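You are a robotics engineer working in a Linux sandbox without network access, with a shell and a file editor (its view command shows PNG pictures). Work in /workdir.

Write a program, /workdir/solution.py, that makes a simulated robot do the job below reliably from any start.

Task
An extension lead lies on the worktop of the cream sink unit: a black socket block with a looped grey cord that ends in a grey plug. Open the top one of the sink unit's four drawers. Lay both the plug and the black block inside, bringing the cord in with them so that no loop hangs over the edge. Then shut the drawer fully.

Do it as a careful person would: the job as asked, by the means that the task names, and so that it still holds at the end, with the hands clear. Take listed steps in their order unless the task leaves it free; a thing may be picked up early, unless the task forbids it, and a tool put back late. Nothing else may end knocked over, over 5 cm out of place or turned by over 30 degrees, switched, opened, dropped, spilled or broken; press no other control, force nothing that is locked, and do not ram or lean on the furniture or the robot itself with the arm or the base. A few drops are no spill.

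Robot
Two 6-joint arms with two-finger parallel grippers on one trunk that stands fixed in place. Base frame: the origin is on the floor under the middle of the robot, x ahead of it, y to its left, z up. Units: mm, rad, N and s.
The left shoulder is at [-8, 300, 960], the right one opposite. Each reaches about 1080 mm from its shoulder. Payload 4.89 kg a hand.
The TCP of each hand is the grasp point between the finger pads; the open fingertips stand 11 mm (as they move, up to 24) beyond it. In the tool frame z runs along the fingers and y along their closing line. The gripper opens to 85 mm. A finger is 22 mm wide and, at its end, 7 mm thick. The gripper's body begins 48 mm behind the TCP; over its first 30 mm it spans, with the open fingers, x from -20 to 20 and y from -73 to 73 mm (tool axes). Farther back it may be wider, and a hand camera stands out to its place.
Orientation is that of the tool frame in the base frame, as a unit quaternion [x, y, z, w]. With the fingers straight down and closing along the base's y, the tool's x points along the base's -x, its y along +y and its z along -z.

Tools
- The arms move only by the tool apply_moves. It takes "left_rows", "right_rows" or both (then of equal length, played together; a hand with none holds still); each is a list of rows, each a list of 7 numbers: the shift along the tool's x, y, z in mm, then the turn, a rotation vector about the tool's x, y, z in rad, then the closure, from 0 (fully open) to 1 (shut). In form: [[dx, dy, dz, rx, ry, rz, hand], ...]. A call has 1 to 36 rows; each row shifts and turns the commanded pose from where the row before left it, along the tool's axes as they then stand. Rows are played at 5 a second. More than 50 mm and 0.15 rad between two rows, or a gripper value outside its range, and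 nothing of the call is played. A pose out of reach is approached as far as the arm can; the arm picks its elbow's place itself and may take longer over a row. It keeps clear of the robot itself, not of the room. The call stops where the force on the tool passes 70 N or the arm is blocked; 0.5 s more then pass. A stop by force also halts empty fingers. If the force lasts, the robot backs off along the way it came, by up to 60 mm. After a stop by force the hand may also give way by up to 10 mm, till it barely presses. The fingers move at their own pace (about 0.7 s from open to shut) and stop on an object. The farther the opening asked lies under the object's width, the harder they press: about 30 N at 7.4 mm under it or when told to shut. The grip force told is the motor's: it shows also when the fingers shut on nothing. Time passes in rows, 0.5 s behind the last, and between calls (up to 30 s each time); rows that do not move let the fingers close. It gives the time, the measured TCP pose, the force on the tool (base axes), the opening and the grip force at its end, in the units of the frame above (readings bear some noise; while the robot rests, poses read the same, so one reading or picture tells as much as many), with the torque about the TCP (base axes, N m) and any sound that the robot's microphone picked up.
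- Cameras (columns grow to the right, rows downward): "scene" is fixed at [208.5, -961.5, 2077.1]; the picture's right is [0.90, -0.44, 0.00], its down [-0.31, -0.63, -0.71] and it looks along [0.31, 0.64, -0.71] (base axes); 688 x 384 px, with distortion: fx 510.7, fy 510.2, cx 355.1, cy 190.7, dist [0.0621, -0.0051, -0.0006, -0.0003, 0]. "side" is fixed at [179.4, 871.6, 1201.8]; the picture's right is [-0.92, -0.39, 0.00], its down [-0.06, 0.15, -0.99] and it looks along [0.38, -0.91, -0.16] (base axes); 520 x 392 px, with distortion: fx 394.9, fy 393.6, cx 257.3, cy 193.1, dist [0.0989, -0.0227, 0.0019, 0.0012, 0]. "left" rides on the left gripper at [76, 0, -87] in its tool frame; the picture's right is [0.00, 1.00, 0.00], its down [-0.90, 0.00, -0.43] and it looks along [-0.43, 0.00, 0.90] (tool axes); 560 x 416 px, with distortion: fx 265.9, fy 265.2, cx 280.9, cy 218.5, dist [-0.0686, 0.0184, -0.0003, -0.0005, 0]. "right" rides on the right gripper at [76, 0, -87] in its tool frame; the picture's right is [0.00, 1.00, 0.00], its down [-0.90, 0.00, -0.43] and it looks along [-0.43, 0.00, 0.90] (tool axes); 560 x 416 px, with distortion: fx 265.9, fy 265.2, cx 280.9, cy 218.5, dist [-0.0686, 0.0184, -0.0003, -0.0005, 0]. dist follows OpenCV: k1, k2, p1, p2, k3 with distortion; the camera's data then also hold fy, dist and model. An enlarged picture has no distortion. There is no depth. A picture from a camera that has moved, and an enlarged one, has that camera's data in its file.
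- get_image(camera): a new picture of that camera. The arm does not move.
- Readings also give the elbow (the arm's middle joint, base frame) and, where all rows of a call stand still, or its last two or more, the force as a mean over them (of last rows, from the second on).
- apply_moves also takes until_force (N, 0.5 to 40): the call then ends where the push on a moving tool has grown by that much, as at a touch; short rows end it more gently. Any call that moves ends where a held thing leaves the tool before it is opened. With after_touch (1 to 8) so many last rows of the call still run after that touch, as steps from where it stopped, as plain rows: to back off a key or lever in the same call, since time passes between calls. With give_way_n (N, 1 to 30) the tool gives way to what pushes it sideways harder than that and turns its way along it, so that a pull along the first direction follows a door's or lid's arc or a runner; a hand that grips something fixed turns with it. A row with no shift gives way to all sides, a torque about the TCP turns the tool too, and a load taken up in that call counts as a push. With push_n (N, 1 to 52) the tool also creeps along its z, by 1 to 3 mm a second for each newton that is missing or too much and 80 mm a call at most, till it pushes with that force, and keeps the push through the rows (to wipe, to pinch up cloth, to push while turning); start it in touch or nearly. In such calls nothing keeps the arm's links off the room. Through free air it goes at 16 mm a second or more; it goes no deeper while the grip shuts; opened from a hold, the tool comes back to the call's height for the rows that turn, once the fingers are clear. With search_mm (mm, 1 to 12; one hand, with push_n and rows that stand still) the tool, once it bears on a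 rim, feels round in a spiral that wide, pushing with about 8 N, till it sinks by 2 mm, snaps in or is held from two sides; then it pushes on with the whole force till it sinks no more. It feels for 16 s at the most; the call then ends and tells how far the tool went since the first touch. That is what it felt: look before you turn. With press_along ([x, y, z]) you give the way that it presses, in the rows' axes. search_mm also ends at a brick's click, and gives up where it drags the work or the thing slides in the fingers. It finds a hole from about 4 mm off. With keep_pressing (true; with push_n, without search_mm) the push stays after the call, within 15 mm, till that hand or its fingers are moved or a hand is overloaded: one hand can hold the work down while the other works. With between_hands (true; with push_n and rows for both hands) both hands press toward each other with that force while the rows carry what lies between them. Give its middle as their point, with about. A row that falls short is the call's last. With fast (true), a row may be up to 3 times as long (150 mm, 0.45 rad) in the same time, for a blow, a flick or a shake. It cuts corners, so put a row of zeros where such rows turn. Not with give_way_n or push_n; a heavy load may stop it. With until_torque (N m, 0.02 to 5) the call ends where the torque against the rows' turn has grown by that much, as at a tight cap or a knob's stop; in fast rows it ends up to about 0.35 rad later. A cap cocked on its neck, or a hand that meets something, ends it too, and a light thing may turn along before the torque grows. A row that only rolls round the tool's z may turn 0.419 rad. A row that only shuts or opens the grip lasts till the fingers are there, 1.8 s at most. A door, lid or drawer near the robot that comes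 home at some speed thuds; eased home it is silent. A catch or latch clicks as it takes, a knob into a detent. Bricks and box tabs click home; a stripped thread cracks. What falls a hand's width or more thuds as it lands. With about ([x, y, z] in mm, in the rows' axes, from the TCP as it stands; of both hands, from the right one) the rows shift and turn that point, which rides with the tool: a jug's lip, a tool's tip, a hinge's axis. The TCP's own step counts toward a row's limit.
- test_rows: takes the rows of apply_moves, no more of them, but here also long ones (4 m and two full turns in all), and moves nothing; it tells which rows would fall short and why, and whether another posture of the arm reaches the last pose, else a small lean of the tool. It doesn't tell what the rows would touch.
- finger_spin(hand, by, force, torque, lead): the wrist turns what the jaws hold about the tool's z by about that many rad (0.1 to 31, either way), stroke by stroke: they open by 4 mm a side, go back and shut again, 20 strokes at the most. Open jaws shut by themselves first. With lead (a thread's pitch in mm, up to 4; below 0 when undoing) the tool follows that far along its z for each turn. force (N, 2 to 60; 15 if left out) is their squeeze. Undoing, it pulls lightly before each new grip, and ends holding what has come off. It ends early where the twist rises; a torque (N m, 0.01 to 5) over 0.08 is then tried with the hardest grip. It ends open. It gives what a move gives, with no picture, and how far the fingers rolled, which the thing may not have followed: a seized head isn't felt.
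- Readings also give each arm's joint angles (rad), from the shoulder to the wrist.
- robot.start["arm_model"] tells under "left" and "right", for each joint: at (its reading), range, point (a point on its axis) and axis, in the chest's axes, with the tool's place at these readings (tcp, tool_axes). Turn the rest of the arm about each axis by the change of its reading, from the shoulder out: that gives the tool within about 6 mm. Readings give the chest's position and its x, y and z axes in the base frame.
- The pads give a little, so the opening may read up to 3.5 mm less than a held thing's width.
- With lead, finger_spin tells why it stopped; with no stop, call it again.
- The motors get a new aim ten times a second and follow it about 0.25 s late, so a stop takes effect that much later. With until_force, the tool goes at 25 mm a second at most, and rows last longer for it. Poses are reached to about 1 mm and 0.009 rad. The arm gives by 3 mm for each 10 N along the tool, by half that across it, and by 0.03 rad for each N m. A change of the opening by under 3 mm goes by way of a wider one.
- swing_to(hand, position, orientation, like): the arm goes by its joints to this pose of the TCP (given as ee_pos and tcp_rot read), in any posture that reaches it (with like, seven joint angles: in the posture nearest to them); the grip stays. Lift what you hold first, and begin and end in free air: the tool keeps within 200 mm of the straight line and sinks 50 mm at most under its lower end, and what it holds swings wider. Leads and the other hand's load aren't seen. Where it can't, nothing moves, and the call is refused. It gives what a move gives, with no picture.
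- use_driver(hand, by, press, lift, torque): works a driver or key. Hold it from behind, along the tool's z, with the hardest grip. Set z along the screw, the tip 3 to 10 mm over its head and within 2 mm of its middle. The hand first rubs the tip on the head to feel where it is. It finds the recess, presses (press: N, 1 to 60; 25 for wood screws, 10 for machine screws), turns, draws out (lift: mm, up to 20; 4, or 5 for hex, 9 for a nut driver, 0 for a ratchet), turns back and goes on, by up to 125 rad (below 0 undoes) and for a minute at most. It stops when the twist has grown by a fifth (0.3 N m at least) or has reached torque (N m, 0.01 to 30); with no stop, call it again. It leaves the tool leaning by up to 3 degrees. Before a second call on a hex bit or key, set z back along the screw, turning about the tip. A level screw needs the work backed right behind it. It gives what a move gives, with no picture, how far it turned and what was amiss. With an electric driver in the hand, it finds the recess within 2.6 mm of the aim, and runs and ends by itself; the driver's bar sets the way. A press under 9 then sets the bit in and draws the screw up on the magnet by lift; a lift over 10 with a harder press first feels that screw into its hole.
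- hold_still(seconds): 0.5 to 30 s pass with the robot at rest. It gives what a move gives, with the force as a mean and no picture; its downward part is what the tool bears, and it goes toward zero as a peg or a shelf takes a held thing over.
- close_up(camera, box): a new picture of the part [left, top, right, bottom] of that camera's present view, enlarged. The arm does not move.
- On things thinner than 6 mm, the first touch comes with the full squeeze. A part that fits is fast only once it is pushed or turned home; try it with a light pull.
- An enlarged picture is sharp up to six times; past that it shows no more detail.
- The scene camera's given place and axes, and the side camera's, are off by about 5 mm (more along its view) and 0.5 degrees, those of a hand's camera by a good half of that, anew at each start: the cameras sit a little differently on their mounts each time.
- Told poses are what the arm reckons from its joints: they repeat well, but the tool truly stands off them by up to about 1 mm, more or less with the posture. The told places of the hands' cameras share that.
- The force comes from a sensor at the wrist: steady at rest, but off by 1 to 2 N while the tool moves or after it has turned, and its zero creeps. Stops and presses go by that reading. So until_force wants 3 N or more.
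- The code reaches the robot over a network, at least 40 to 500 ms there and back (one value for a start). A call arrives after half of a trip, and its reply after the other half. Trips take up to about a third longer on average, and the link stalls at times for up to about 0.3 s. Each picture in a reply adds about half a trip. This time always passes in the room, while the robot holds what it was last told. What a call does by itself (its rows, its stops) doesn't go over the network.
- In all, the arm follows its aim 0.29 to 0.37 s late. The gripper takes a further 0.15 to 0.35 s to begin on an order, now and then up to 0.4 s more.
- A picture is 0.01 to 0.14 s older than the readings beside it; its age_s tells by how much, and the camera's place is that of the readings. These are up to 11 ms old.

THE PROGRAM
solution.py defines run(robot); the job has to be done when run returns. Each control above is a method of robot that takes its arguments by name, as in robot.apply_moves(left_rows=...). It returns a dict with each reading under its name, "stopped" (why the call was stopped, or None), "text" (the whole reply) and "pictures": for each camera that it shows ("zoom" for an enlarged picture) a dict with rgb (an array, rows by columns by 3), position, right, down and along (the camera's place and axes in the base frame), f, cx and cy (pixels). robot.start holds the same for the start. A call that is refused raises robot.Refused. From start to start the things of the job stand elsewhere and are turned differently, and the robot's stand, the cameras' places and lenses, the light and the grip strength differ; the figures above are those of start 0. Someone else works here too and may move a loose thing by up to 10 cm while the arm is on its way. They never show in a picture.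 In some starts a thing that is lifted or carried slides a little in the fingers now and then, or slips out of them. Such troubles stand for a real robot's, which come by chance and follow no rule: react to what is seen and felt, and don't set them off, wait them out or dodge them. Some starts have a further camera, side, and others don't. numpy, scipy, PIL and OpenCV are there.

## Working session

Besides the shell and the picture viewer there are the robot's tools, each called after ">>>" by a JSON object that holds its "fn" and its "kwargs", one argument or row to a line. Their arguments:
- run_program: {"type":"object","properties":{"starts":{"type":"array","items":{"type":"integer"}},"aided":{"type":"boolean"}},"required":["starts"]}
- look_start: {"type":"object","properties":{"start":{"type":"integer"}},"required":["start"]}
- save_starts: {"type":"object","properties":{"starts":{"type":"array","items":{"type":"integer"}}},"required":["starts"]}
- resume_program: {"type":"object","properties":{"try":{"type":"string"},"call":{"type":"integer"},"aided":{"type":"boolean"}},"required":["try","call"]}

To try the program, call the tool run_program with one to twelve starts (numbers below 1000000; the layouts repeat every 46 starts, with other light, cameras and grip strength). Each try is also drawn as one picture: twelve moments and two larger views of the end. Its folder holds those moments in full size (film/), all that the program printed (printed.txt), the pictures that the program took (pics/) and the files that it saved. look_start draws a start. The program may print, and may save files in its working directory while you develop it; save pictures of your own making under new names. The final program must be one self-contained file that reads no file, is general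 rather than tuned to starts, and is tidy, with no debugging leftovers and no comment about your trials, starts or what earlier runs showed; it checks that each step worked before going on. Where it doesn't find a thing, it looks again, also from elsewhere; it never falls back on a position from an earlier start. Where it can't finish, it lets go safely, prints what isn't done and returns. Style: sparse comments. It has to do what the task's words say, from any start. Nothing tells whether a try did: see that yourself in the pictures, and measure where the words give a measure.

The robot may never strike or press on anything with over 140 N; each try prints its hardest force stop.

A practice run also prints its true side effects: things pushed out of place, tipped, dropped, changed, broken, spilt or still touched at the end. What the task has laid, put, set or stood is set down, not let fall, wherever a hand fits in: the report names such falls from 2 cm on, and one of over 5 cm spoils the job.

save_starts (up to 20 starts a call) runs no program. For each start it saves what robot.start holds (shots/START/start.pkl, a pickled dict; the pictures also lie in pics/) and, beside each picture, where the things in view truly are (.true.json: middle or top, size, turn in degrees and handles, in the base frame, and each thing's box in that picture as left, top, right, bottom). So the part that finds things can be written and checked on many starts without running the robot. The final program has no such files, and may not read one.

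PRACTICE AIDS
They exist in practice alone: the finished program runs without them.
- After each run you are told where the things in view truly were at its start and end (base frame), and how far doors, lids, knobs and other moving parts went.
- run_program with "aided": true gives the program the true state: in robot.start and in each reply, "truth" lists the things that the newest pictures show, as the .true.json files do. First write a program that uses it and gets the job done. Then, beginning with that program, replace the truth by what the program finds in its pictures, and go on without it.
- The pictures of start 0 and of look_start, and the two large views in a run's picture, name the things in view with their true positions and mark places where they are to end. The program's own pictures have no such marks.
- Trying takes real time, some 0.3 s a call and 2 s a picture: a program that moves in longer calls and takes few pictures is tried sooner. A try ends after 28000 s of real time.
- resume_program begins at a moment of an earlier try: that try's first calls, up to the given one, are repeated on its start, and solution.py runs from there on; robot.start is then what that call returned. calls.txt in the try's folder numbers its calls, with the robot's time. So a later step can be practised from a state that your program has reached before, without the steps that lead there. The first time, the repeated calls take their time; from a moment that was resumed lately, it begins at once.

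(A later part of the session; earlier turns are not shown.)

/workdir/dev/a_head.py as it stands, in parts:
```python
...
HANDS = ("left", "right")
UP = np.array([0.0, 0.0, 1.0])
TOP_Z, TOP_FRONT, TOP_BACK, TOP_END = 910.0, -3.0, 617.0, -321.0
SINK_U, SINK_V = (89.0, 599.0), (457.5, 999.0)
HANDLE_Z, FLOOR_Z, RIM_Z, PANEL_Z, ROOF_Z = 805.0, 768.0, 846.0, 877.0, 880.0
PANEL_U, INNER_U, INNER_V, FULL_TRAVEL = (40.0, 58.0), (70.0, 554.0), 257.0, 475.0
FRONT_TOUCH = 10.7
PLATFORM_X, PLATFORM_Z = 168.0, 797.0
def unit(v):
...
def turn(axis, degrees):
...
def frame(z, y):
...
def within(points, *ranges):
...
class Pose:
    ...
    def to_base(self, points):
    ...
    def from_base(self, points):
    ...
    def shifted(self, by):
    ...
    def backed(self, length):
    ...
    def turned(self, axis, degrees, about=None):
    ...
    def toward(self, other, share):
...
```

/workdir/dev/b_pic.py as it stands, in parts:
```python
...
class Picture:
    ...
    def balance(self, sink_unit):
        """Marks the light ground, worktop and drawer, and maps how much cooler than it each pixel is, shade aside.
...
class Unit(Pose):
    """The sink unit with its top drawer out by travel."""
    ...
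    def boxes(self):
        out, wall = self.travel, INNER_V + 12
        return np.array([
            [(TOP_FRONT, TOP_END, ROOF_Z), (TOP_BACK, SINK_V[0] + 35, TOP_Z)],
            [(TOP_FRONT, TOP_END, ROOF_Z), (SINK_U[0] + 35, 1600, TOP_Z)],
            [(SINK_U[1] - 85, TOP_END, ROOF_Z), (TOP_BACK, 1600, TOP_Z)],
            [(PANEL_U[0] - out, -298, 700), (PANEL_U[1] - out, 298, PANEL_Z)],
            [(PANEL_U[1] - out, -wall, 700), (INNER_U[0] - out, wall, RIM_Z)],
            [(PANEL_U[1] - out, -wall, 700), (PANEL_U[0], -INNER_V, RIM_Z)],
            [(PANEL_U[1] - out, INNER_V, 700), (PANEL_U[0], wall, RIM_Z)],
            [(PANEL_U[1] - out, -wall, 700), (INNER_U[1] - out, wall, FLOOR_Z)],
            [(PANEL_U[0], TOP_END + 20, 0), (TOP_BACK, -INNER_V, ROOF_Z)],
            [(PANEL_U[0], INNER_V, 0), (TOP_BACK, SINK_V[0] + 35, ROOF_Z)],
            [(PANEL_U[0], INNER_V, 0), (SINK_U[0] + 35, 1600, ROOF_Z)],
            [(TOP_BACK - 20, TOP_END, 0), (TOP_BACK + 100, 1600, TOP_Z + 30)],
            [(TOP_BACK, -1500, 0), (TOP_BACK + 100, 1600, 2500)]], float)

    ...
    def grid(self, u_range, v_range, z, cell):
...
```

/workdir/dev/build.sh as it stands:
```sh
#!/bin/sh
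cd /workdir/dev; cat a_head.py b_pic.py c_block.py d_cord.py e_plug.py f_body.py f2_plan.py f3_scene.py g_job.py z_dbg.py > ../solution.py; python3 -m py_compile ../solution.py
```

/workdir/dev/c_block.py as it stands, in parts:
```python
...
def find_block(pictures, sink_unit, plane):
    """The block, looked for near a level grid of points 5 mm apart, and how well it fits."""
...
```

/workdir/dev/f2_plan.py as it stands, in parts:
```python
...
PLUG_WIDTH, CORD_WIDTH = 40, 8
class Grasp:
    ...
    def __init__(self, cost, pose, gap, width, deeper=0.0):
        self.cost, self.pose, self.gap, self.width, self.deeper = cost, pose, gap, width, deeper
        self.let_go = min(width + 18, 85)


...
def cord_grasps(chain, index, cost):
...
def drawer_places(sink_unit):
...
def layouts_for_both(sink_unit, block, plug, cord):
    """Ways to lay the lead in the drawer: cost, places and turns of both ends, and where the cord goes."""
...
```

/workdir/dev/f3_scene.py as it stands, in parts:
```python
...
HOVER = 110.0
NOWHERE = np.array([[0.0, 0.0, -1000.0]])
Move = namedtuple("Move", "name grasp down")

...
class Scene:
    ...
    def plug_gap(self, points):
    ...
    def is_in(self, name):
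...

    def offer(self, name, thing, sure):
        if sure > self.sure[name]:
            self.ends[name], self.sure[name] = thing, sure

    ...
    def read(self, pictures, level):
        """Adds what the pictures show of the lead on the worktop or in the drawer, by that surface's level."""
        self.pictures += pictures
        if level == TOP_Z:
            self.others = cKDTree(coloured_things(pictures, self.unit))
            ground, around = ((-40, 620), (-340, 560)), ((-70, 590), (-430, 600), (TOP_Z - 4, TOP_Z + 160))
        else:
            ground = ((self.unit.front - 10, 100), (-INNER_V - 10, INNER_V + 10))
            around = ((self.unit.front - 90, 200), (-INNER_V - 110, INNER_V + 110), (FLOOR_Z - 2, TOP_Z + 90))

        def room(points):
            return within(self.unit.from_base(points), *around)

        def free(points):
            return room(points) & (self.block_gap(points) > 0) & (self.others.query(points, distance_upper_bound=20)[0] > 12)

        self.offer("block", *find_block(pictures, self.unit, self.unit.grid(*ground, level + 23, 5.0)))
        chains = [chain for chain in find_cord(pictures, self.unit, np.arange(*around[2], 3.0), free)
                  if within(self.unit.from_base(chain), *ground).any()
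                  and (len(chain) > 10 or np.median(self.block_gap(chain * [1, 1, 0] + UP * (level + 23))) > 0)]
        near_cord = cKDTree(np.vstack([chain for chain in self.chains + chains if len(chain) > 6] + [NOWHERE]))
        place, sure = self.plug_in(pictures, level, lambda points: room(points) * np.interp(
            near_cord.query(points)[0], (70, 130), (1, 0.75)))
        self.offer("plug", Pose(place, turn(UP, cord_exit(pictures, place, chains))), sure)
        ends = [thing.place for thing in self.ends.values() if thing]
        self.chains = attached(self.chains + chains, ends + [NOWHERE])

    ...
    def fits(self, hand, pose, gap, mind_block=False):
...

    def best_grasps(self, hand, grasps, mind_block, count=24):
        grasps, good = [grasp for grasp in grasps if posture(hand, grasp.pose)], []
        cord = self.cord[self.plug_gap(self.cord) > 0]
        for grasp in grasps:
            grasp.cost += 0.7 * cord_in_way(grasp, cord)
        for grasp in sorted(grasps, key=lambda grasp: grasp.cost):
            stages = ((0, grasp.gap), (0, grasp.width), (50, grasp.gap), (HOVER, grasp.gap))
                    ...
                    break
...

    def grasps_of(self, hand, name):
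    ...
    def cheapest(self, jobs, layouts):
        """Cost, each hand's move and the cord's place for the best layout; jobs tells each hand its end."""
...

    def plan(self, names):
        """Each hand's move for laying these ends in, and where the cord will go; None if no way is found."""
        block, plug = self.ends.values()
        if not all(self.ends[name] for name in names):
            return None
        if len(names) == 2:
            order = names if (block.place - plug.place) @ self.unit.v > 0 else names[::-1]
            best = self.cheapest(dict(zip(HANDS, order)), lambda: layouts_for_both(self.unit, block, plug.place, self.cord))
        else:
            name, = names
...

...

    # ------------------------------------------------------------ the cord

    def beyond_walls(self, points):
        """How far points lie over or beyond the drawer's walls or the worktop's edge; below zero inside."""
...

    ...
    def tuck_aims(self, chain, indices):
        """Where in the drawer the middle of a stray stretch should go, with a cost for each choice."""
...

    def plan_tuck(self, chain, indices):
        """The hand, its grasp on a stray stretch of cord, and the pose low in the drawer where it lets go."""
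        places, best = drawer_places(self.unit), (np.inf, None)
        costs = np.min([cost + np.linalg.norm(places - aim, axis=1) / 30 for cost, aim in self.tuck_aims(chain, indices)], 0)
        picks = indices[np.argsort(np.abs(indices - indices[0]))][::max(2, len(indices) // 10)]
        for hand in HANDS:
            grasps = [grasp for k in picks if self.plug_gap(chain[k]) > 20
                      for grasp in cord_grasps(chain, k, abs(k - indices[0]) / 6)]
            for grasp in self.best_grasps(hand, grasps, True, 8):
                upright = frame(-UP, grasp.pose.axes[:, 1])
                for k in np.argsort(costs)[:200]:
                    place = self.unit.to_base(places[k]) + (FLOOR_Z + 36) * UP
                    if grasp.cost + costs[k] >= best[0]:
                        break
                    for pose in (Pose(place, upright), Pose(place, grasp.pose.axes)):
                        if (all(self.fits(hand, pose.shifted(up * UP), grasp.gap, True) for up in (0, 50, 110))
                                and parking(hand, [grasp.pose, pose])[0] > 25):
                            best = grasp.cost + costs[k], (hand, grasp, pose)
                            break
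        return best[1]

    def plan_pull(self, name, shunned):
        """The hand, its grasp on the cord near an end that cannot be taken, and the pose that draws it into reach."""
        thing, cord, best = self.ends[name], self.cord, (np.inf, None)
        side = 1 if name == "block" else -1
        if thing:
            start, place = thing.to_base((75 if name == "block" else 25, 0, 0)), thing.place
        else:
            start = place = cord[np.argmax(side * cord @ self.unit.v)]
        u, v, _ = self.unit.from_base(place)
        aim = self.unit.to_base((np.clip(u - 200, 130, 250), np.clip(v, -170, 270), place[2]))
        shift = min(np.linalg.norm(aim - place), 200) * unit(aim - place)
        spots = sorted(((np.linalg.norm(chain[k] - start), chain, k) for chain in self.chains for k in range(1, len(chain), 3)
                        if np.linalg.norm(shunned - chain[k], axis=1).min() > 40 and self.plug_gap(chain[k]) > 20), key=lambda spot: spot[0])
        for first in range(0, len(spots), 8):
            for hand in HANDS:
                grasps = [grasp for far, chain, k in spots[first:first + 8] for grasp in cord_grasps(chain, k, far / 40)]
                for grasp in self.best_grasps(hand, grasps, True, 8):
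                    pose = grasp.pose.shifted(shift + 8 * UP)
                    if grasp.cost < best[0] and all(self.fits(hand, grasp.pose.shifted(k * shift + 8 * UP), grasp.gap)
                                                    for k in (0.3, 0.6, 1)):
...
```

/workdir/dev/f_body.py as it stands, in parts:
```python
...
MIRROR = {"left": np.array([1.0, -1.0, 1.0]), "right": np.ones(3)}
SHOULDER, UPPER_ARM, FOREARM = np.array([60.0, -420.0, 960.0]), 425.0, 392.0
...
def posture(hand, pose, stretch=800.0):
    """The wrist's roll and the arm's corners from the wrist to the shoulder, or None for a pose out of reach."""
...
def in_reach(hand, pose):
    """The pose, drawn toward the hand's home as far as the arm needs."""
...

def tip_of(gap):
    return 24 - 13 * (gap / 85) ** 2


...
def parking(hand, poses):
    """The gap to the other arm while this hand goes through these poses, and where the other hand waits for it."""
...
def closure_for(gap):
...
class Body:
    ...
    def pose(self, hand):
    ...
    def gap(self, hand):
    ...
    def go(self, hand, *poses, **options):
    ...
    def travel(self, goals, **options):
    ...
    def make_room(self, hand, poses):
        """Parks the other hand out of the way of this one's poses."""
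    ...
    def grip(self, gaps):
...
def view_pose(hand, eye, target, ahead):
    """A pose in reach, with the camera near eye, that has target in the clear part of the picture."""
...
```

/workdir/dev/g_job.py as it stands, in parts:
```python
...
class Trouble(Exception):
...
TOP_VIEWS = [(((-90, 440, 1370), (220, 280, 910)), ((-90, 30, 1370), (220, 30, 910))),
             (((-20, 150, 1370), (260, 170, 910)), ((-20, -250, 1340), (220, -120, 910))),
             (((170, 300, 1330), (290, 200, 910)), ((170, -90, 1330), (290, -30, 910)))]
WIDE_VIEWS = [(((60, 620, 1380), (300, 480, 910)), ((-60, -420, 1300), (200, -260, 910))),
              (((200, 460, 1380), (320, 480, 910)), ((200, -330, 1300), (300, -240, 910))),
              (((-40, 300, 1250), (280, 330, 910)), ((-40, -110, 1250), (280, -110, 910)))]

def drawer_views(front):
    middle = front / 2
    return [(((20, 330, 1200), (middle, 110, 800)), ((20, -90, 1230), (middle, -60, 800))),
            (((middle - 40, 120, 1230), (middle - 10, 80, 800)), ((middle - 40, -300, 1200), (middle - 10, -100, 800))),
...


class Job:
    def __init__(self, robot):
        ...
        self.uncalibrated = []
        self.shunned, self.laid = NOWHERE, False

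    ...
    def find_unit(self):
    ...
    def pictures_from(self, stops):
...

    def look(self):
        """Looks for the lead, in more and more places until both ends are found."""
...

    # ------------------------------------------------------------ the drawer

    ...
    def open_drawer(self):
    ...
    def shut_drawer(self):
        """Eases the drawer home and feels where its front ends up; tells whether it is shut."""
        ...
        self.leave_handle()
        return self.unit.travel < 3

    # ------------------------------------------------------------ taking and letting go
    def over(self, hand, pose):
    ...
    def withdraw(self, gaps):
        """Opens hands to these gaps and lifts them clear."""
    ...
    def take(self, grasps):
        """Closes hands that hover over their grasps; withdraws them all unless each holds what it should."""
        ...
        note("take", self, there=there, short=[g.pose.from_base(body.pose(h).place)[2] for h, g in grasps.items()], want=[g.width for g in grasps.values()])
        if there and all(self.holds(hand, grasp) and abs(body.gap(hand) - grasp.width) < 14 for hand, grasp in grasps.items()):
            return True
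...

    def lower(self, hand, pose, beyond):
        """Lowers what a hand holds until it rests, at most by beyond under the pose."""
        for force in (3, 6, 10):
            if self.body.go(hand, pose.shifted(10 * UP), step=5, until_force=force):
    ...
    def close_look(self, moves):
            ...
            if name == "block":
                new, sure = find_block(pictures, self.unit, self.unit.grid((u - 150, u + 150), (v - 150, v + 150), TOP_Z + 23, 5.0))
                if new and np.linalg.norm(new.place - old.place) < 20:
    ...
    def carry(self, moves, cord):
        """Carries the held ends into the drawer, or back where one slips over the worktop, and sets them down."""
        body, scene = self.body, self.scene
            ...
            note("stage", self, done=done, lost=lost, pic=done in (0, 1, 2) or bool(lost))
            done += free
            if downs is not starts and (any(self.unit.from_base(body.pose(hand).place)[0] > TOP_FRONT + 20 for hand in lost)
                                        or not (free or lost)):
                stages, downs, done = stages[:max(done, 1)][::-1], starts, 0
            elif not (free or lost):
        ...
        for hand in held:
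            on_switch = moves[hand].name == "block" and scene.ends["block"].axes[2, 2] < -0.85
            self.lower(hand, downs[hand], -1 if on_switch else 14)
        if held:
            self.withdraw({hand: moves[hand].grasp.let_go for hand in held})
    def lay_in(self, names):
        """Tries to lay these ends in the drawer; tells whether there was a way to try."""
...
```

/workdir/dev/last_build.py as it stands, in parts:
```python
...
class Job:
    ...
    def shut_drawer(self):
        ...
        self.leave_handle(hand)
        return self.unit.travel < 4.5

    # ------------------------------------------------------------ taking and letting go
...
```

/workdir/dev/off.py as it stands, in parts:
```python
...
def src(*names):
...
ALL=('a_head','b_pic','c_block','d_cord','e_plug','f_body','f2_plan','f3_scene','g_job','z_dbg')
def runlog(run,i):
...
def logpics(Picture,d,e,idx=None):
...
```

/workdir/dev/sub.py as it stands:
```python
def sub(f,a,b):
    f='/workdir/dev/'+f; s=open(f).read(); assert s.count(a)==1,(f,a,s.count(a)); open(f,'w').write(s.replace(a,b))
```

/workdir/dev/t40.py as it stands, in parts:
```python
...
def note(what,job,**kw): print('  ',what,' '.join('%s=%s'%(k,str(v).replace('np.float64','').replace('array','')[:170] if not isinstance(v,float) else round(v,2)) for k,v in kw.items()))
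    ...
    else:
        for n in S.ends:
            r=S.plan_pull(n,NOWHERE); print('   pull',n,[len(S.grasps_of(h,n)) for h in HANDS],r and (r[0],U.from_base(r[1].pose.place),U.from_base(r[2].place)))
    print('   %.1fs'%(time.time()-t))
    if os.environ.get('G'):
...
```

View /workdir/v/m.png

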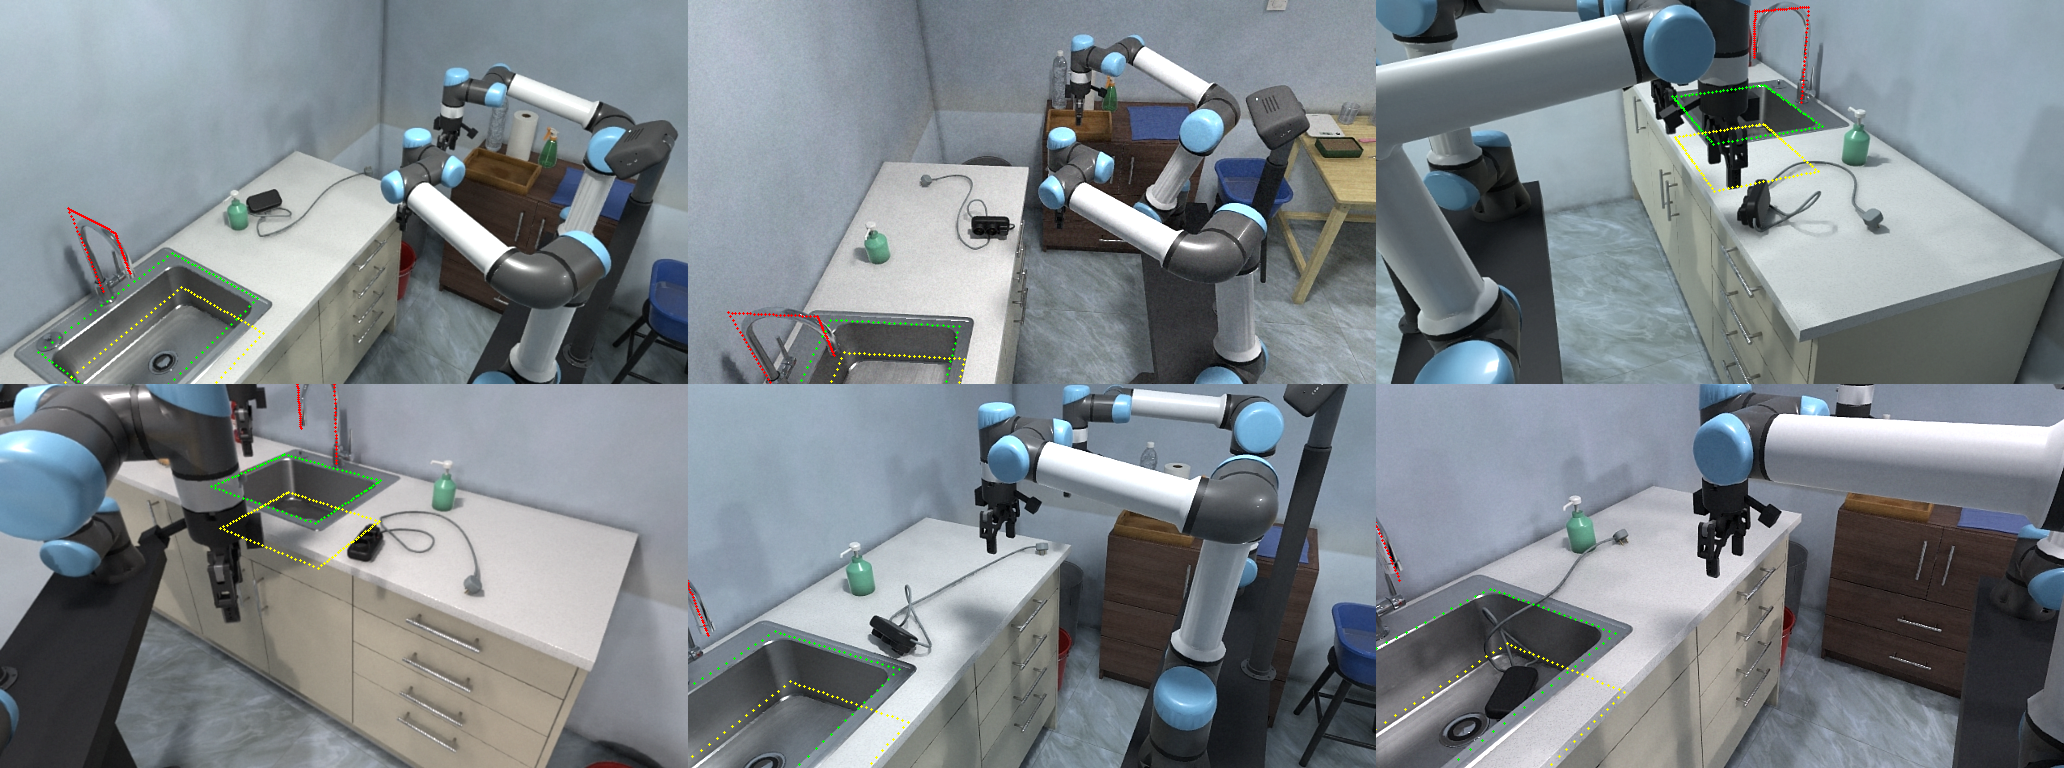

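```bash
cd /workdir/dev; cp f3_scene.py old2_f3_scene.py; cp g_job.py old2_g_job.py; python3 - <<'E'
from sub import sub
sub('a_head.py','SINK_U, SINK_V = (89.0, 599.0), (457.5, 999.0)\n','SINK_U, SINK_V = (89.0, 599.0), (457.5, 999.0)\nBASIN_U, BASIN_V, BASIN_Z = (139.0, 499.0), (507.0, 949.0), 740.0\nTAP = [(345.0, 710.0, 1090.0), (575.0, 746.0, 1265.0)]\n')
sub('b_pic.py','''            [(TOP_FRONT, TOP_END, ROOF_Z), (TOP_BACK, SINK_V[0] + 35, TOP_Z)],
            [(TOP_FRONT, TOP_END, ROOF_Z), (SINK_U[0] + 35, 1600, TOP_Z)],
            [(SINK_U[1] - 85, TOP_END, ROOF_Z), (TOP_BACK, 1600, TOP_Z)],
''','''            [(TOP_FRONT, TOP_END, ROOF_Z), (TOP_BACK, BASIN_V[0], TOP_Z)],
            [(TOP_FRONT, TOP_END, ROOF_Z), (BASIN_U[0], 1600, TOP_Z)],
            [(BASIN_U[1], INNER_V, 0), (TOP_BACK, 1600, TOP_Z)],
''')
sub('b_pic.py','''            [(PANEL_U[0], INNER_V, 0), (TOP_BACK, SINK_V[0] + 35, ROOF_Z)],
            [(PANEL_U[0], INNER_V, 0), (SINK_U[0] + 35, 1600, ROOF_Z)],
''','''            [(PANEL_U[0], INNER_V, 0), (TOP_BACK, BASIN_V[0], ROOF_Z)],
            [(PANEL_U[0], INNER_V, 0), (BASIN_U[0], 1600, ROOF_Z)],
            [(PANEL_U[0], INNER_V, 0), (TOP_BACK, 1600, BASIN_Z)],
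            TAP,
''')
sub('f_body.py','''def tip_of(gap):''','''def lean_needed(hand, place):
    """By how many degrees the fingers must lean to reach a place with room to spare."""
    across = np.cross(UP, place - SHOULDER * MIRROR[hand])
    return next((lean for lean in range(0, 50, 6)
                 if posture(hand, Pose(place, turn(across, -lean) @ frame(-UP, across)), 770)), 200)


def tip_of(gap):''')
sub('f2_plan.py','''        self.let_go = min(width + 18, 85)
''','''        self.let_go, self.on_cord = min(width + 18, 85), width == CORD_WIDTH
''')

f='f3_scene.py'
sub(f,'''    def offer(self, name, thing, sure):''','''    def place_of(self, name):
        """Where an end lies; for one that was not found, the cord's point farthest from the other end."""
        if self.ends[name]:
            return self.ends[name].place
        cord = self.cord
        return cord[np.argmax(np.linalg.norm(cord - self.place_of(OTHER_END[name]), axis=1))]

    def in_basin(self, name):
        return within(self.unit.from_base(self.place_of(name)), BASIN_U, BASIN_V, (0, ROOF_Z))

    def offer(self, name, thing, sure):''')
sub(f,'''Move = namedtuple''','''OTHER_END = {"block": "plug", "plug": "block"}
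Move = namedtuple''')
sub(f,'''        """Adds what the pictures show of the lead on the worktop or in the drawer, by that surface's level."""
        self.pictures += pictures
        if level == TOP_Z:
''','''        """Adds what the pictures show of the lead on the worktop, in the drawer or in the basin, by that surface's level."""
        self.pictures += pictures
        if level == BASIN_Z:
            self.offer("block", *find_block(pictures, self.unit, self.unit.grid(BASIN_U, BASIN_V, level + 23, 5.0)))
            return
        if level == TOP_Z:
''')
sub(f,'''    def best_grasps(self''','''    def way_over(self, hand, grasp, down, least):
        """The lowest way from a grasp up, across and down to a pose that leaves the hand room; None if there is none."""
        for rise in range(least, 200, 12):
            height = max(grasp.pose.place[2], down.place[2]) + rise
            up, across = (pose.shifted((height - pose.place[2]) * UP) for pose in (grasp.pose, down))
            if all(self.fits(hand, up.toward(across, share).shifted(-8 * UP), grasp.width) for share in np.linspace(0.1, 1, 10)):
                return [up, across, down]
        return None

    def best_grasps(self''')
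sub(f,'''    def plan(self, names):
        """Each hand's move for laying these ends in, and where the cord will go; None if no way is found."""
        block, plug = self.ends.values()
        if not all(self.ends[name] for name in names):
            return None
        if len(names) == 2:
            order = names if (block.place - plug.place) @ self.unit.v > 0 else names[::-1]
            best = self.cheapest(dict(zip(HANDS, order)), lambda: layouts_for_both(self.unit, block, plug.place, self.cord))
''','''    def left_to_right(self, names):
        return sorted(names, key=lambda name: -self.place_of(name) @ self.unit.v)

    def plan(self, names):
        """Each hand's move for laying these ends in, and where the cord will go; None if no way is found."""
        block, plug = self.ends.values()
        if not all(self.ends[name] and not self.in_basin(name) for name in names):
            return None
        if len(names) == 2:
            best = self.cheapest(dict(zip(HANDS, self.left_to_right(names))),
                                 lambda: layouts_for_both(self.unit, block, plug.place, self.cord))
''')
s=open(f).read()
a=s.index('    def plan_tuck(')
s=s[:a]+'''    def plan_tuck(self, chain, indices):
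        """The hand, its grasp on a stray stretch of cord, and its way to where it lets go, low in the drawer."""
        places, best = drawer_places(self.unit), (np.inf, None)
        costs = np.min([cost + np.linalg.norm(places - aim, axis=1) / 30 for cost, aim in self.tuck_aims(chain, indices)], 0)
        picks = indices[np.argsort(np.abs(indices - indices[0]))][::max(2, len(indices) // 10)]
        for hand in HANDS:
            grasps = [grasp for k in picks if self.plug_gap(chain[k]) > 20
                      for grasp in cord_grasps(chain, k, abs(k - indices[0]) / 6)]
            for grasp in self.best_grasps(hand, grasps, True, 8):
                upright = frame(-UP, grasp.pose.axes[:, 1])
                for k, axes in product(np.argsort(costs)[:200], (upright, grasp.pose.axes)):
                    if grasp.cost + costs[k] >= best[0]:
                        break
                    down = Pose(self.unit.to_base(places[k]) + (FLOOR_Z + 36) * UP, axes)
                    way = self.can_leave(hand, grasp, down) and self.way_over(hand, grasp, down, 8)
                    if way:
                        best = grasp.cost + costs[k], (hand, grasp, way)
        return best[1]

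    def can_leave(self, hand, grasp, down):
        return (all(self.fits(hand, down.shifted(up * UP), grasp.gap, grasp.on_cord) for up in (0, 50, 110))
                and parking(hand, [grasp.pose, down])[0] > 25)

    # ------------------------------------------------------------ ends that cannot be taken where they lie

    def easy_place(self, name, takers):
        """The nearest place on the worktop where one of these hands can take an end; in the drawer for one that hangs at it."""
        place, other = self.place_of(name), self.place_of(OTHER_END[name])
        u, v, z = self.unit.from_base(place)
        if u < 30 and z < TOP_Z:
            return self.unit.to_base((np.clip(u, self.unit.front + 110, -110), np.clip(v, -140, 140), FLOOR_Z))
        spots = self.unit.grid((110, 271), (-210, 311), TOP_Z, 26.0).reshape(-1, 3)
        cost = (np.linalg.norm((spots - place)[:, :2], axis=1) / 100 + np.maximum(170 - self.others.query(spots)[0], 0) / 20
                + [min(lean_needed(hand, spot + 25 * UP) for hand in takers) / 12 for spot in spots])
        if len(takers) == 1:
            cost += np.maximum(250 + MIRROR[takers[0]][1] * (spots - other) @ self.unit.v, 0) / 40
        return spots[np.argmin(cost)]

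    def holds_near(self, name):
        """Groups of hands and grasps for moving an end: on the end itself, then on the cord ever farther from it."""
        yield [(hand, grasp) for hand in HANDS for grasp in self.grasps_of(hand, name)]
        thing = self.ends[name]
        start = thing.to_base((75 if name == "block" else 25, 0, 0)) if thing else self.place_of(name)
        spots = sorted(((np.linalg.norm(chain[k] - start), chain, k) for chain in self.chains
                        for k in range(1, len(chain), 3) if self.plug_gap(chain[k]) > 20), key=lambda spot: spot[0])
        for first in range(0, len(spots), 8):
            yield [(hand, grasp) for hand in HANDS for grasp in self.best_grasps(
                hand, [grasp for far, chain, k in spots[first:first + 8] for grasp in cord_grasps(chain, k, far / 40)], True, 8)]

    def plan_pull(self, name, takers, shunned):
        """The hand, its grasp on an end or on the cord near it, and the way that brings the end within easy reach."""
        aim = self.easy_place(name, takers)
        shift = (aim - self.place_of(name)) * [1, 1, 0]
        for holds in self.holds_near(name) if np.linalg.norm(shift) > 30 else ():
            for hand, grasp in sorted(holds, key=lambda hold: hold[1].cost):
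                if grasp.on_cord:
                    down = grasp.pose.shifted(min(np.linalg.norm(shift), 200) * unit(shift) + UP * (aim[2] + 38 - grasp.pose.place[2]))
                else:
                    down = grasp.pose.shifted(shift + UP * (aim[2] - (BASIN_Z if self.in_basin(name) else TOP_Z)))
                way = (cKDTree(shunned).query(grasp.pose.place)[0] > 40 and self.can_leave(hand, grasp, down)
                       and self.way_over(hand, grasp, down, 8 if grasp.on_cord and aim[2] == TOP_Z else 35))
                if way:
                    return hand, grasp, way
        return None

    def plan_pulls(self, names, shunned):
        """The name of the end that most needs moving and the plan for that; None if neither can be put in a better place."""
        takers = {name: (hand,) for hand, name in zip(HANDS, self.left_to_right(names))} if len(names) == 2 else {names[0]: HANDS}
        for name in sorted(names, key=lambda name: not self.in_basin(name) and any(self.grasps_of(hand, name) for hand in takers[name])):
            pull = self.plan_pull(name, takers[name], shunned)
            if pull:
                return name, *pull
        return None
'''
open(f,'w').write(s)

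f='g_job.py'
sub(f,'''

def drawer_views(front):''','''BASIN_VIEWS = [(((230, 480, 1230), (320, 680, 760)),), (((170, 620, 1250), (320, 680, 760)),),
               (((130, 790, 1250), (320, 680, 760)),), (((220, 590, 1150), (310, 660, 760)),)]


def drawer_views(front):''')
s=open(f).read()
a=s.index('    def look(self):'); b=s.index('    # ------------------------------------------------------------ the drawer')
s=s[:a]+'''    def look(self, aside=0.0):
        """Looks for the lead, in more and more places until both ends are found; tells whether they were."""
        rounds = [(TOP_VIEWS, TOP_Z), (drawer_views(self.unit.front), FLOOR_Z)][::-1 if self.laid else 1]
        scene = None
        for views, level in rounds + [(WIDE_VIEWS, TOP_Z), (BASIN_VIEWS, BASIN_Z)]:
            if level == BASIN_Z and scene.ends["block"]:
                break
            pictures = self.pictures_from(
                {hand: view_pose(hand, *self.unit.to_base(np.add(view, (-aside, aside, 0))), self.unit.u)
                 for hand, view in zip(HANDS, pair)} for pair in views)
            scene = self.scene = scene or Scene(self.unit, self.scene.others if self.scene else cKDTree(NOWHERE))
            scene.read(pictures, level)
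            note("look", self, level=level, sure=scene.sure, at=[self.unit.from_base(t.place) if t else None for t in scene.ends.values()], cord=len(scene.cord) * 8, top=scene.cord[:, 2].max(), _pics=[p.n for p in pictures])
            if all(scene.ends.values()) and (level == TOP_Z or scene.cord[:, 2].max() < TOP_Z):
                break
        return all(scene.ends.values())

'''+s[b:]
a=s.index('    # ------------------------------------------------------------ the cord')
s=s[:a]+'''    # ------------------------------------------------------------ moving the cord, or one end by itself

    def move(self, name, hand, grasp, way):
        body, (*way, down) = self.body, way
        body.make_room(hand, [grasp.pose.backed(HOVER), grasp.pose, down])
        body.closure[hand] = closure_for(grasp.gap)
        body.travel({hand: self.over(hand, grasp.pose)})
        body.travel({hand: grasp.pose.backed(HOVER)})
        note("cord", self, name=name, width=grasp.width, hand=hand, at=self.unit.from_base(grasp.pose.place), to=self.unit.from_base(down.place), cost=grasp.cost)
        taken = self.take({hand: grasp})
        if not (taken and body.go(hand, *way, step=15, until_force=25)):
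            self.shunned = np.vstack([self.shunned, grasp.pose.to_base((0, 0, 15))])
            down = Pose(body.pose(hand).place + UP * (grasp.pose.place[2] - body.pose(hand).place[2]), body.pose(hand).axes)
        if not taken:
            return
        if grasp.on_cord:
            body.go(hand, down, step=15, until_force=10)
        elif self.holds(hand, grasp):
            self.lower(hand, name, down)
        note("moved", self, pic=True, off=body.pose(hand).place - down.place)
        wide = (gap for gap in (70, 48) if gap > grasp.let_go and self.scene.fits(hand, body.pose(hand), gap, grasp.on_cord))
        self.withdraw({hand: next(wide, grasp.let_go)})

    # ------------------------------------------------------------ the whole

    def bring_in(self, names):
        """Lays these ends in together, or else shifts one to where that can be done, or else lays one in alone."""
        if not any(self.scene.ends.values()):
            raise Trouble("the extension lead was not found")
        if self.lay_in(names):
            return
        pull = self.scene.plan_pulls(names, self.shunned)
        if pull:
            self.move(*pull)
        elif len(names) == 1 or not any(self.lay_in([name]) for name in ("plug", "block")):
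            raise Trouble("no hand can get at the " + " and the ".join(names))

    def run(self):
        self.find_unit()
        self.open_drawer()
        flattened = jams = 0
        for _ in range(16):
            if not self.look():
                self.look(aside=40)
            outside = [name for name in self.scene.ends if not self.scene.is_in(name)]
            if outside:
                self.bring_in(outside)
                continue
            ceiling = np.inf if flattened > 2 else RIM_Z if jams else ROOF_Z - 8
            stray = self.scene.stray(ceiling, self.shunned)
            tuck = stray and self.scene.plan_tuck(*stray)
            if tuck:
                flattened += self.scene.beyond_walls(stray[0][stray[1]]).max() <= 0
                self.move("cord", *tuck)
            elif self.shut_drawer():
                return
            elif jams == 2:
                raise Trouble("the drawer jams before it is shut")
            else:
                self.open_drawer()
                flattened, jams, self.shunned = 0, jams + 1, NOWHERE
        raise Trouble("the lead would not stay inside")

    def let_go(self):
        """Sets down whatever a hand still holds and lifts both hands clear."""
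        body = self.body
        for hand in HANDS:
            if body.closure[hand] == 1:
                body.go(hand, body.pose(hand).shifted(-300 * UP), step=5, until_force=4)
                body.grip({hand: body.gap(hand) + 25})
            clear = body.pose(hand).backed(45)
            if clear.place[2] < 1130:
                body.go(hand, clear, in_reach(hand, clear.shifted((1130 - clear.place[2]) * UP)), until_force=20)


def run(robot):
    job = Job(robot)
    try:
        job.run()
    except (Trouble, robot.Refused) as trouble:
        job.let_go()
        print(f"Not done: the lead is not shut away in the drawer, because {trouble}.")
'''
open(f,'w').write(s)
sub(f,'''        return self.unit.travel < 3
''','''        return self.unit.travel < 4.5
''')
sub(f,'''        if there and all(self.holds(hand, grasp) and abs(body.gap(hand) - grasp.width) < 14 for hand, grasp in grasps.items()):''',
'''        if there and all(self.holds(hand, grasp) and abs(body.gap(hand) - grasp.width) < (6 if grasp.on_cord else 14)
                         for hand, grasp in grasps.items()):''')
sub(f,'''    def lower(self, hand, pose, beyond):
        """Lowers what a hand holds until it rests, at most by beyond under the pose."""
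''','''    def lower(self, hand, name, pose):
        """Lowers an end to about this pose until it rests; a block that lies on its switch is not pressed down."""
        beyond = -1 if name == "block" and self.scene.ends["block"].axes[2, 2] < -0.85 else 14
''')
sub(f,'''            on_switch = moves[hand].name == "block" and scene.ends["block"].axes[2, 2] < -0.85
            self.lower(hand, downs[hand], -1 if on_switch else 14)
''','''            self.lower(hand, moves[hand].name, downs[hand])
''')
sub(f,'''(v - 150, v + 150), TOP_Z + 23, 5.0))''','''(v - 150, v + 150), min(z, TOP_Z + 23), 5.0))''')
sub(f,'''            done += free
            if downs is not starts and (any(self.unit.from_base(body.pose(hand).place)[0] > TOP_FRONT + 20 for hand in lost)
                                        or not (free or lost)):
''','''            rolled = done == 0 and self.regrips < 2 and any(
                moves[hand].name == "block" and abs(body.gap(hand) - moves[hand].grasp.width) > 8 for hand in held)
            over_top = any(self.unit.from_base(body.pose(hand).place)[0] > TOP_FRONT + 20 for hand in lost)
            done += free
            if downs is not starts and (rolled or over_top or not (free or lost)):
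                self.regrips += rolled
''')
sub(f,'''        self.shunned, self.laid = NOWHERE, False''','''        self.shunned, self.laid, self.regrips = NOWHERE, False, 0''')
sub(f,'''or back where one slips over the worktop, and sets''','''or back where one slips or rolls over the worktop, and sets''')
sub('t40.py','''        for n in S.ends:
            r=S.plan_pull(n,NOWHERE); print('   pull',n,[len(S.grasps_of(h,n)) for h in HANDS],r and (r[0],U.from_base(r[1].pose.place),U.from_base(r[2].place)))
''','''        r=S.plan_pulls(list(S.ends),NOWHERE); print('   pull',[[len(S.grasps_of(h,n)) for h in HANDS] for n in S.ends],r and (r[0],r[1],r[2].width,U.from_base(r[2].pose.place),[U.from_base(w.place) for w in r[3]]))
''')
E
./build.sh; python3 t40.py 016 4:0 4:1 21:0 23:0 16:0
```

```text
4:0 {'block': 0.72, 'plug': 0.63} [array([ 95.,  22., 940.]), array([  26., -303.,  934.])] [0. 0. 0.] 5.5s
   plan cost=inf moves=None
   pull [[24, 0], [0, 0]] ('plug', 'left', 8, array([ 73., -72., 947.]), [array([ 73., -72., 983.]), array([144., 115., 983.]), array([144., 115., 948.])])
   3.3s
4:1 {'block': 0.66, 'plug': 0.83} [array([120., 152., 939.]), array([ 129., -178.,  936.])] [0. 0. 0.] 5.3s
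   plan cost=inf moves=None
   pull [[24, 0], [5, 0]] ('plug', 'left', 40, array([ 129., -178.,  935.]), [array([ 129., -178.,  970.]), array([110., -80., 970.]), array([110., -80., 935.])])
   2.1s
21:0 {'block': 0.74, 'plug': 0.58} [array([ 40., 131., 932.]), array([  57., -312.,  934.])] [0. 0. 0.] 5.2s
   plan cost=inf moves=None
   pull [[24, 24], [0, 0]] ('block', 'left', 72, array([ 40., 131., 929.]), [array([ 40., 131., 964.]), array([110., 180., 964.]), array([110., 180., 929.])])
   5.8s
23:0 {'block': 0.68, 'plug': 0.9} [array([114.,  97., 933.]), array([ 336., -151.,  938.])] [0. 0. 0.] 4.8s
   plan cost=6.35 moves=[('left', 'block', (3.619572970945496), 72, (12.596762290166328), ([-131.,  180.,  793.])), ('right', 'plug', (0.8702040816326531), 40, (9.999999999999975), ([-131., -120
   feed length=298.43 room=117.71 rise=70 back=89.98 first=34.73 second=30.0
   0.6s
16:0 {'block': 0.73, 'plug': 0.92} [array([293., 271., 938.]), array([321.,  16., 936.])] [-110.   -0.    0.] 4.7s
   plan cost=2.7 moves=[('left', 'block', (1.4937881361239913), 72, (12.22362485873388), ([-294.,   88.,  787.])), ('right', 'plug', (1.2), 40, (36.00000000000001), ([-283., -167.,  793.]))]
   0.6s
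```

```bash
cd /workdir/dev; cat > t42.py <<'E'
from off import *
exec(src(*ALL[:-1]))
def note(*a,**k): pass
np.set_printoptions(precision=0,suppress=True,linewidth=200)
run=sys.argv[1]
for a in sys.argv[2:]:
    i,k,name,tk=a.split(':'); i=int(i); k=int(k)
    d,L=runlog(run,i); e=[e for e in L if e['what']=='look'][k]
    U=Unit(*e['unit'][0],e['unit'][1]); P=logpics(Picture,d,e)
    for p in P: p.balance(U)
    S=Scene(U,cKDTree(NOWHERE)); S.read(P,e['kw']['level'])
    aim=S.easy_place(name,(tk,)); print(a,U.pose,'aim',U.from_base(aim),[ (len(c),U.from_base(c[[0,-1]]).ravel()) for c in S.chains])
    shift=(aim-S.place_of(name))*[1,1,0]
    for n,holds in enumerate(S.holds_near(name)):
        print(' group',n,len(holds))
        for hand,g in sorted(holds,key=lambda h:h[1].cost)[:5]:
            down=g.pose.shifted(min(np.linalg.norm(shift), 200) * unit(shift) + UP * (aim[2] + 38 - g.pose.place[2]))
            print('   ',hand,round(g.cost,1),U.from_base(g.pose.place),U.from_base(down.place),[S.fits(hand, down.shifted(up * UP), g.gap, True) for up in (0, 50, 110)],round(parking(hand,[g.pose,down])[0]),bool(S.way_over(hand,g,down,8)))
        if n==3: break
E
python3 t42.py 016 21:0:plug:right 4:0:plug:right; python3 cv.py 016 21:0 4:0
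```

```text
21:0:plug:right [778.  61.  -0.] aim [ 110. -210.  910.] [(45, array([ 233.,  -63.,  929.,   53., -305.,  947.])), (26, array([118., 168., 915., 240., 133., 912.])), (41, array([147., 187., 915., 109., 111., 922.])), (9, array([251.,  42., 911., 237.,  99., 919.])), (12, array([110., 189., 914.,  63., 157., 971.])), (5, array([246., -68., 910., 235., -49., 928.]))]
 group 0 0
 group 1 8
    right 2.4 [ 114. -287.  938.] [ 168. -184.  948.] [False, False, False] -1 False
    right 2.4 [ 114. -287.  938.] [ 168. -184.  948.] [False, False, False] -1 False
    right 2.8 [ 113. -288.  945.] [ 166. -185.  948.] [False, False, False] -1 False
    right 2.8 [ 113. -288.  945.] [ 166. -185.  948.] [False, False, False] -1 False
    right 2.8 [ 114. -280.  945.] [ 167. -177.  948.] [False, False, False] -1 False
 group 2 12
    left 10.5 [143.  43. 939.] [197. 145. 948.] [False, False, False] -1 False
    left 10.5 [143.  43. 939.] [197. 145. 948.] [False, False, False] -1 False
    left 10.6 [122.  52. 942.] [175. 154. 948.] [np.True_, False, False] 380 True
    left 10.6 [122.  52. 942.] [175. 154. 948.] [np.True_, False, False] 380 True
    left 10.7 [143.  43. 942.] [196. 145. 948.] [False, False, False] -1 False
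 group 3 16
    left 10.6 [110.  70. 937.] [164. 173. 948.] [np.True_, False, False] 394 True
    left 10.6 [110.  70. 937.] [164. 173. 948.] [np.True_, False, False] 394 True
    left 11.0 [110.  72. 944.] [163. 174. 948.] [np.True_, False, False] 394 True
    left 11.0 [110.  72. 944.] [163. 174. 948.] [np.True_, False, False] 394 True
    left 11.0 [106.  64. 944.] [159. 167. 948.] [np.True_, np.True_, False] 365 True
4:0:plug:right [791. 101.  45.] aim [110. -80. 910.] [(36, array([159., 127., 919., 103.,  94., 915.])), (33, array([  77.,  -45.,  945.,   50., -293.,  917.])), (31, array([213.,  22., 927., 109., 103., 940.])), (15, array([237.,  39., 919., 144.,   3., 914.])), (11, array([ 72., -38., 958.,  96.,  36., 966.]))]
 group 0 0
 group 1 16
    right 3.3 [  38. -257.  944.] [109. -70. 948.] [False, False, False] -1 False
    right 3.3 [  38. -257.  944.] [109. -70. 948.] [False, False, False] -1 False
    right 3.8 [  40. -252.  942.] [111. -64. 948.] [False, False, False] -1 False
    right 3.8 [  40. -252.  942.] [111. -64. 948.] [False, False, False] -1 False
    right 3.9 [  43. -215.  942.] [114. -28. 948.] [False, False, False] -1 False
 group 2 16
    left 6.4 [ 73. -72. 947.] [144. 115. 948.] [np.True_, np.True_, np.True_] 382 True
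    left 6.4 [ 73. -72. 947.] [144. 115. 948.] [np.True_, np.True_, np.True_] 382 True
    left 6.7 [ 73. -71. 953.] [144. 116. 948.] [np.True_, np.True_, np.True_] 382 True
    left 6.7 [ 73. -71. 953.] [144. 116. 948.] [np.True_, np.True_, np.True_] 382 True
    left 6.8 [ 68. -74. 945.] [139. 113. 948.] [np.True_, np.True_, np.True_] 339 True
 group 3 12
    left 9.9 [214.  28. 939.] [285. 215. 948.] [np.True_, np.True_, np.True_] 424 True
    left 9.9 [214.  28. 939.] [285. 215. 948.] [np.True_, np.True_, np.True_] 424 True
    left 9.9 [193.  11. 942.] [264. 198. 948.] [np.True_, np.True_, np.True_] 424 True
    left 9.9 [193.  11. 942.] [264. 198. 948.] [np.True_, np.True_, np.True_] 424 True
    left 10.1 [193.  12. 945.] [264. 199. 948.] [np.True_, np.True_, np.True_] 424 True
```

```bash
cd /workdir/dev; python3 - <<'E'
f='f3_scene.py'
s=open(f).read()
a=s.index('    def plan_pull(')
s=s[:a]+'''    def pull_way(self, name, hand, grasp, shift, level):
        """The way of a hand that takes an end, or the cord near it, by shift and down to a level."""
        if grasp.on_cord:
            down = grasp.pose.shifted(min(np.linalg.norm(shift), 200) * unit(shift) + UP * (level + 38 - grasp.pose.place[2]))
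            downs = [down.turned(np.cross(UP, down.place - SHOULDER * MIRROR[hand]), -lean) for lean in (0, 15, 30)]
        else:
            downs = [grasp.pose.shifted(shift + UP * (level - (BASIN_Z if self.in_basin(name) else TOP_Z)))]
        down = next((down for down in downs if self.can_leave(hand, grasp, down)), None)
        return down and self.way_over(hand, grasp, down, 8 if grasp.on_cord and level == TOP_Z else 35)

    def plan_pull(self, names, shunned):
        """An end, a hand, its grasp on or near that end, and the way that brings it within easier reach; or None."""
        takers = {name: (hand,) for hand, name in zip(HANDS, self.left_to_right(names))} if len(names) == 2 else {names[0]: HANDS}
        stuck = [name for name in names if self.in_basin(name) or not any(self.grasps_of(hand, name) for hand in takers[name])]
        for name in stuck or names:
            aim = self.easy_place(name, takers[name])
            whole = (aim - self.place_of(name)) * [1, 1, 0]
            shifts = [share * whole for share in (1, 0.7, 0.45) if share * np.linalg.norm(whole) > 30]
            for holds in self.holds_near(name) if shifts else ():
                for shift, (hand, grasp) in product(shifts, sorted(holds, key=lambda hold: hold[1].cost)):
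                    way = cKDTree(shunned).query(grasp.pose.place)[0] > 40 and self.pull_way(name, hand, grasp, shift, aim[2])
                    if way:
                        return name, hand, grasp, way
        return None
'''
open(f,'w').write(s)
from sub import sub
sub('g_job.py','plan_pulls','plan_pull'); sub('t40.py','plan_pulls','plan_pull')
E
./build.sh; python3 t40.py 016 4:0 4:1 21:0
```

```text
4:0 {'block': 0.72, 'plug': 0.63} [array([ 95.,  22., 940.]), array([  26., -303.,  934.])] [0. 0. 0.] 4.9s
   plan cost=inf moves=None
   pull [[24, 0], [0, 0]] ('plug', 'right', 8, array([  38., -257.,  944.]), [array([  38., -257.,  983.]), array([  97., -101.,  983.]), array([  97., -101.,  948.])])
   1.9s
4:1 {'block': 0.66, 'plug': 0.83} [array([120., 152., 939.]), array([ 129., -178.,  936.])] [0. 0. 0.] 4.4s
   plan cost=inf moves=None
   pull [[24, 0], [5, 0]] ('plug', 'left', 40, array([ 129., -178.,  935.]), [array([ 129., -178.,  970.]), array([110., -80., 970.]), array([110., -80., 935.])])
   1.9s
21:0 {'block': 0.74, 'plug': 0.58} [array([ 40., 131., 932.]), array([  57., -312.,  934.])] [0. 0. 0.] 4.6s
   plan cost=inf moves=None
   pull [[24, 24], [0, 0]] ('plug', 'right', 8, array([ 114., -287.,  938.]), [array([ 114., -287.,  956.]), array([ 168., -184.,  956.]), array([ 168., -184.,  948.])])
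   2.1s
```

```bash
cd /workdir/dev; python3 - <<'E'
from sub import sub
sub('g_job.py','''        taken = self.take({hand: grasp})
        if not (taken and body.go(hand, *way, step=15, until_force=25)):
            self.shunned = np.vstack([self.shunned, grasp.pose.to_base((0, 0, 15))])
            down = Pose(body.pose(hand).place + UP * (grasp.pose.place[2] - body.pose(hand).place[2]), body.pose(hand).axes)
        if not taken:
            return
''','''        taken = self.take({hand: grasp})
        if not (taken and body.go(hand, *way, step=15, until_force=25)):
            self.shunned, down = np.vstack([self.shunned, grasp.pose.to_base((0, 0, 15))]), grasp.pose
            if not taken:
                return
            body.go(hand, down.shifted(UP * (body.pose(hand).place[2] - down.place[2])), step=15, until_force=25)
''')
E
./build.sh
```

```text
(no output)
```

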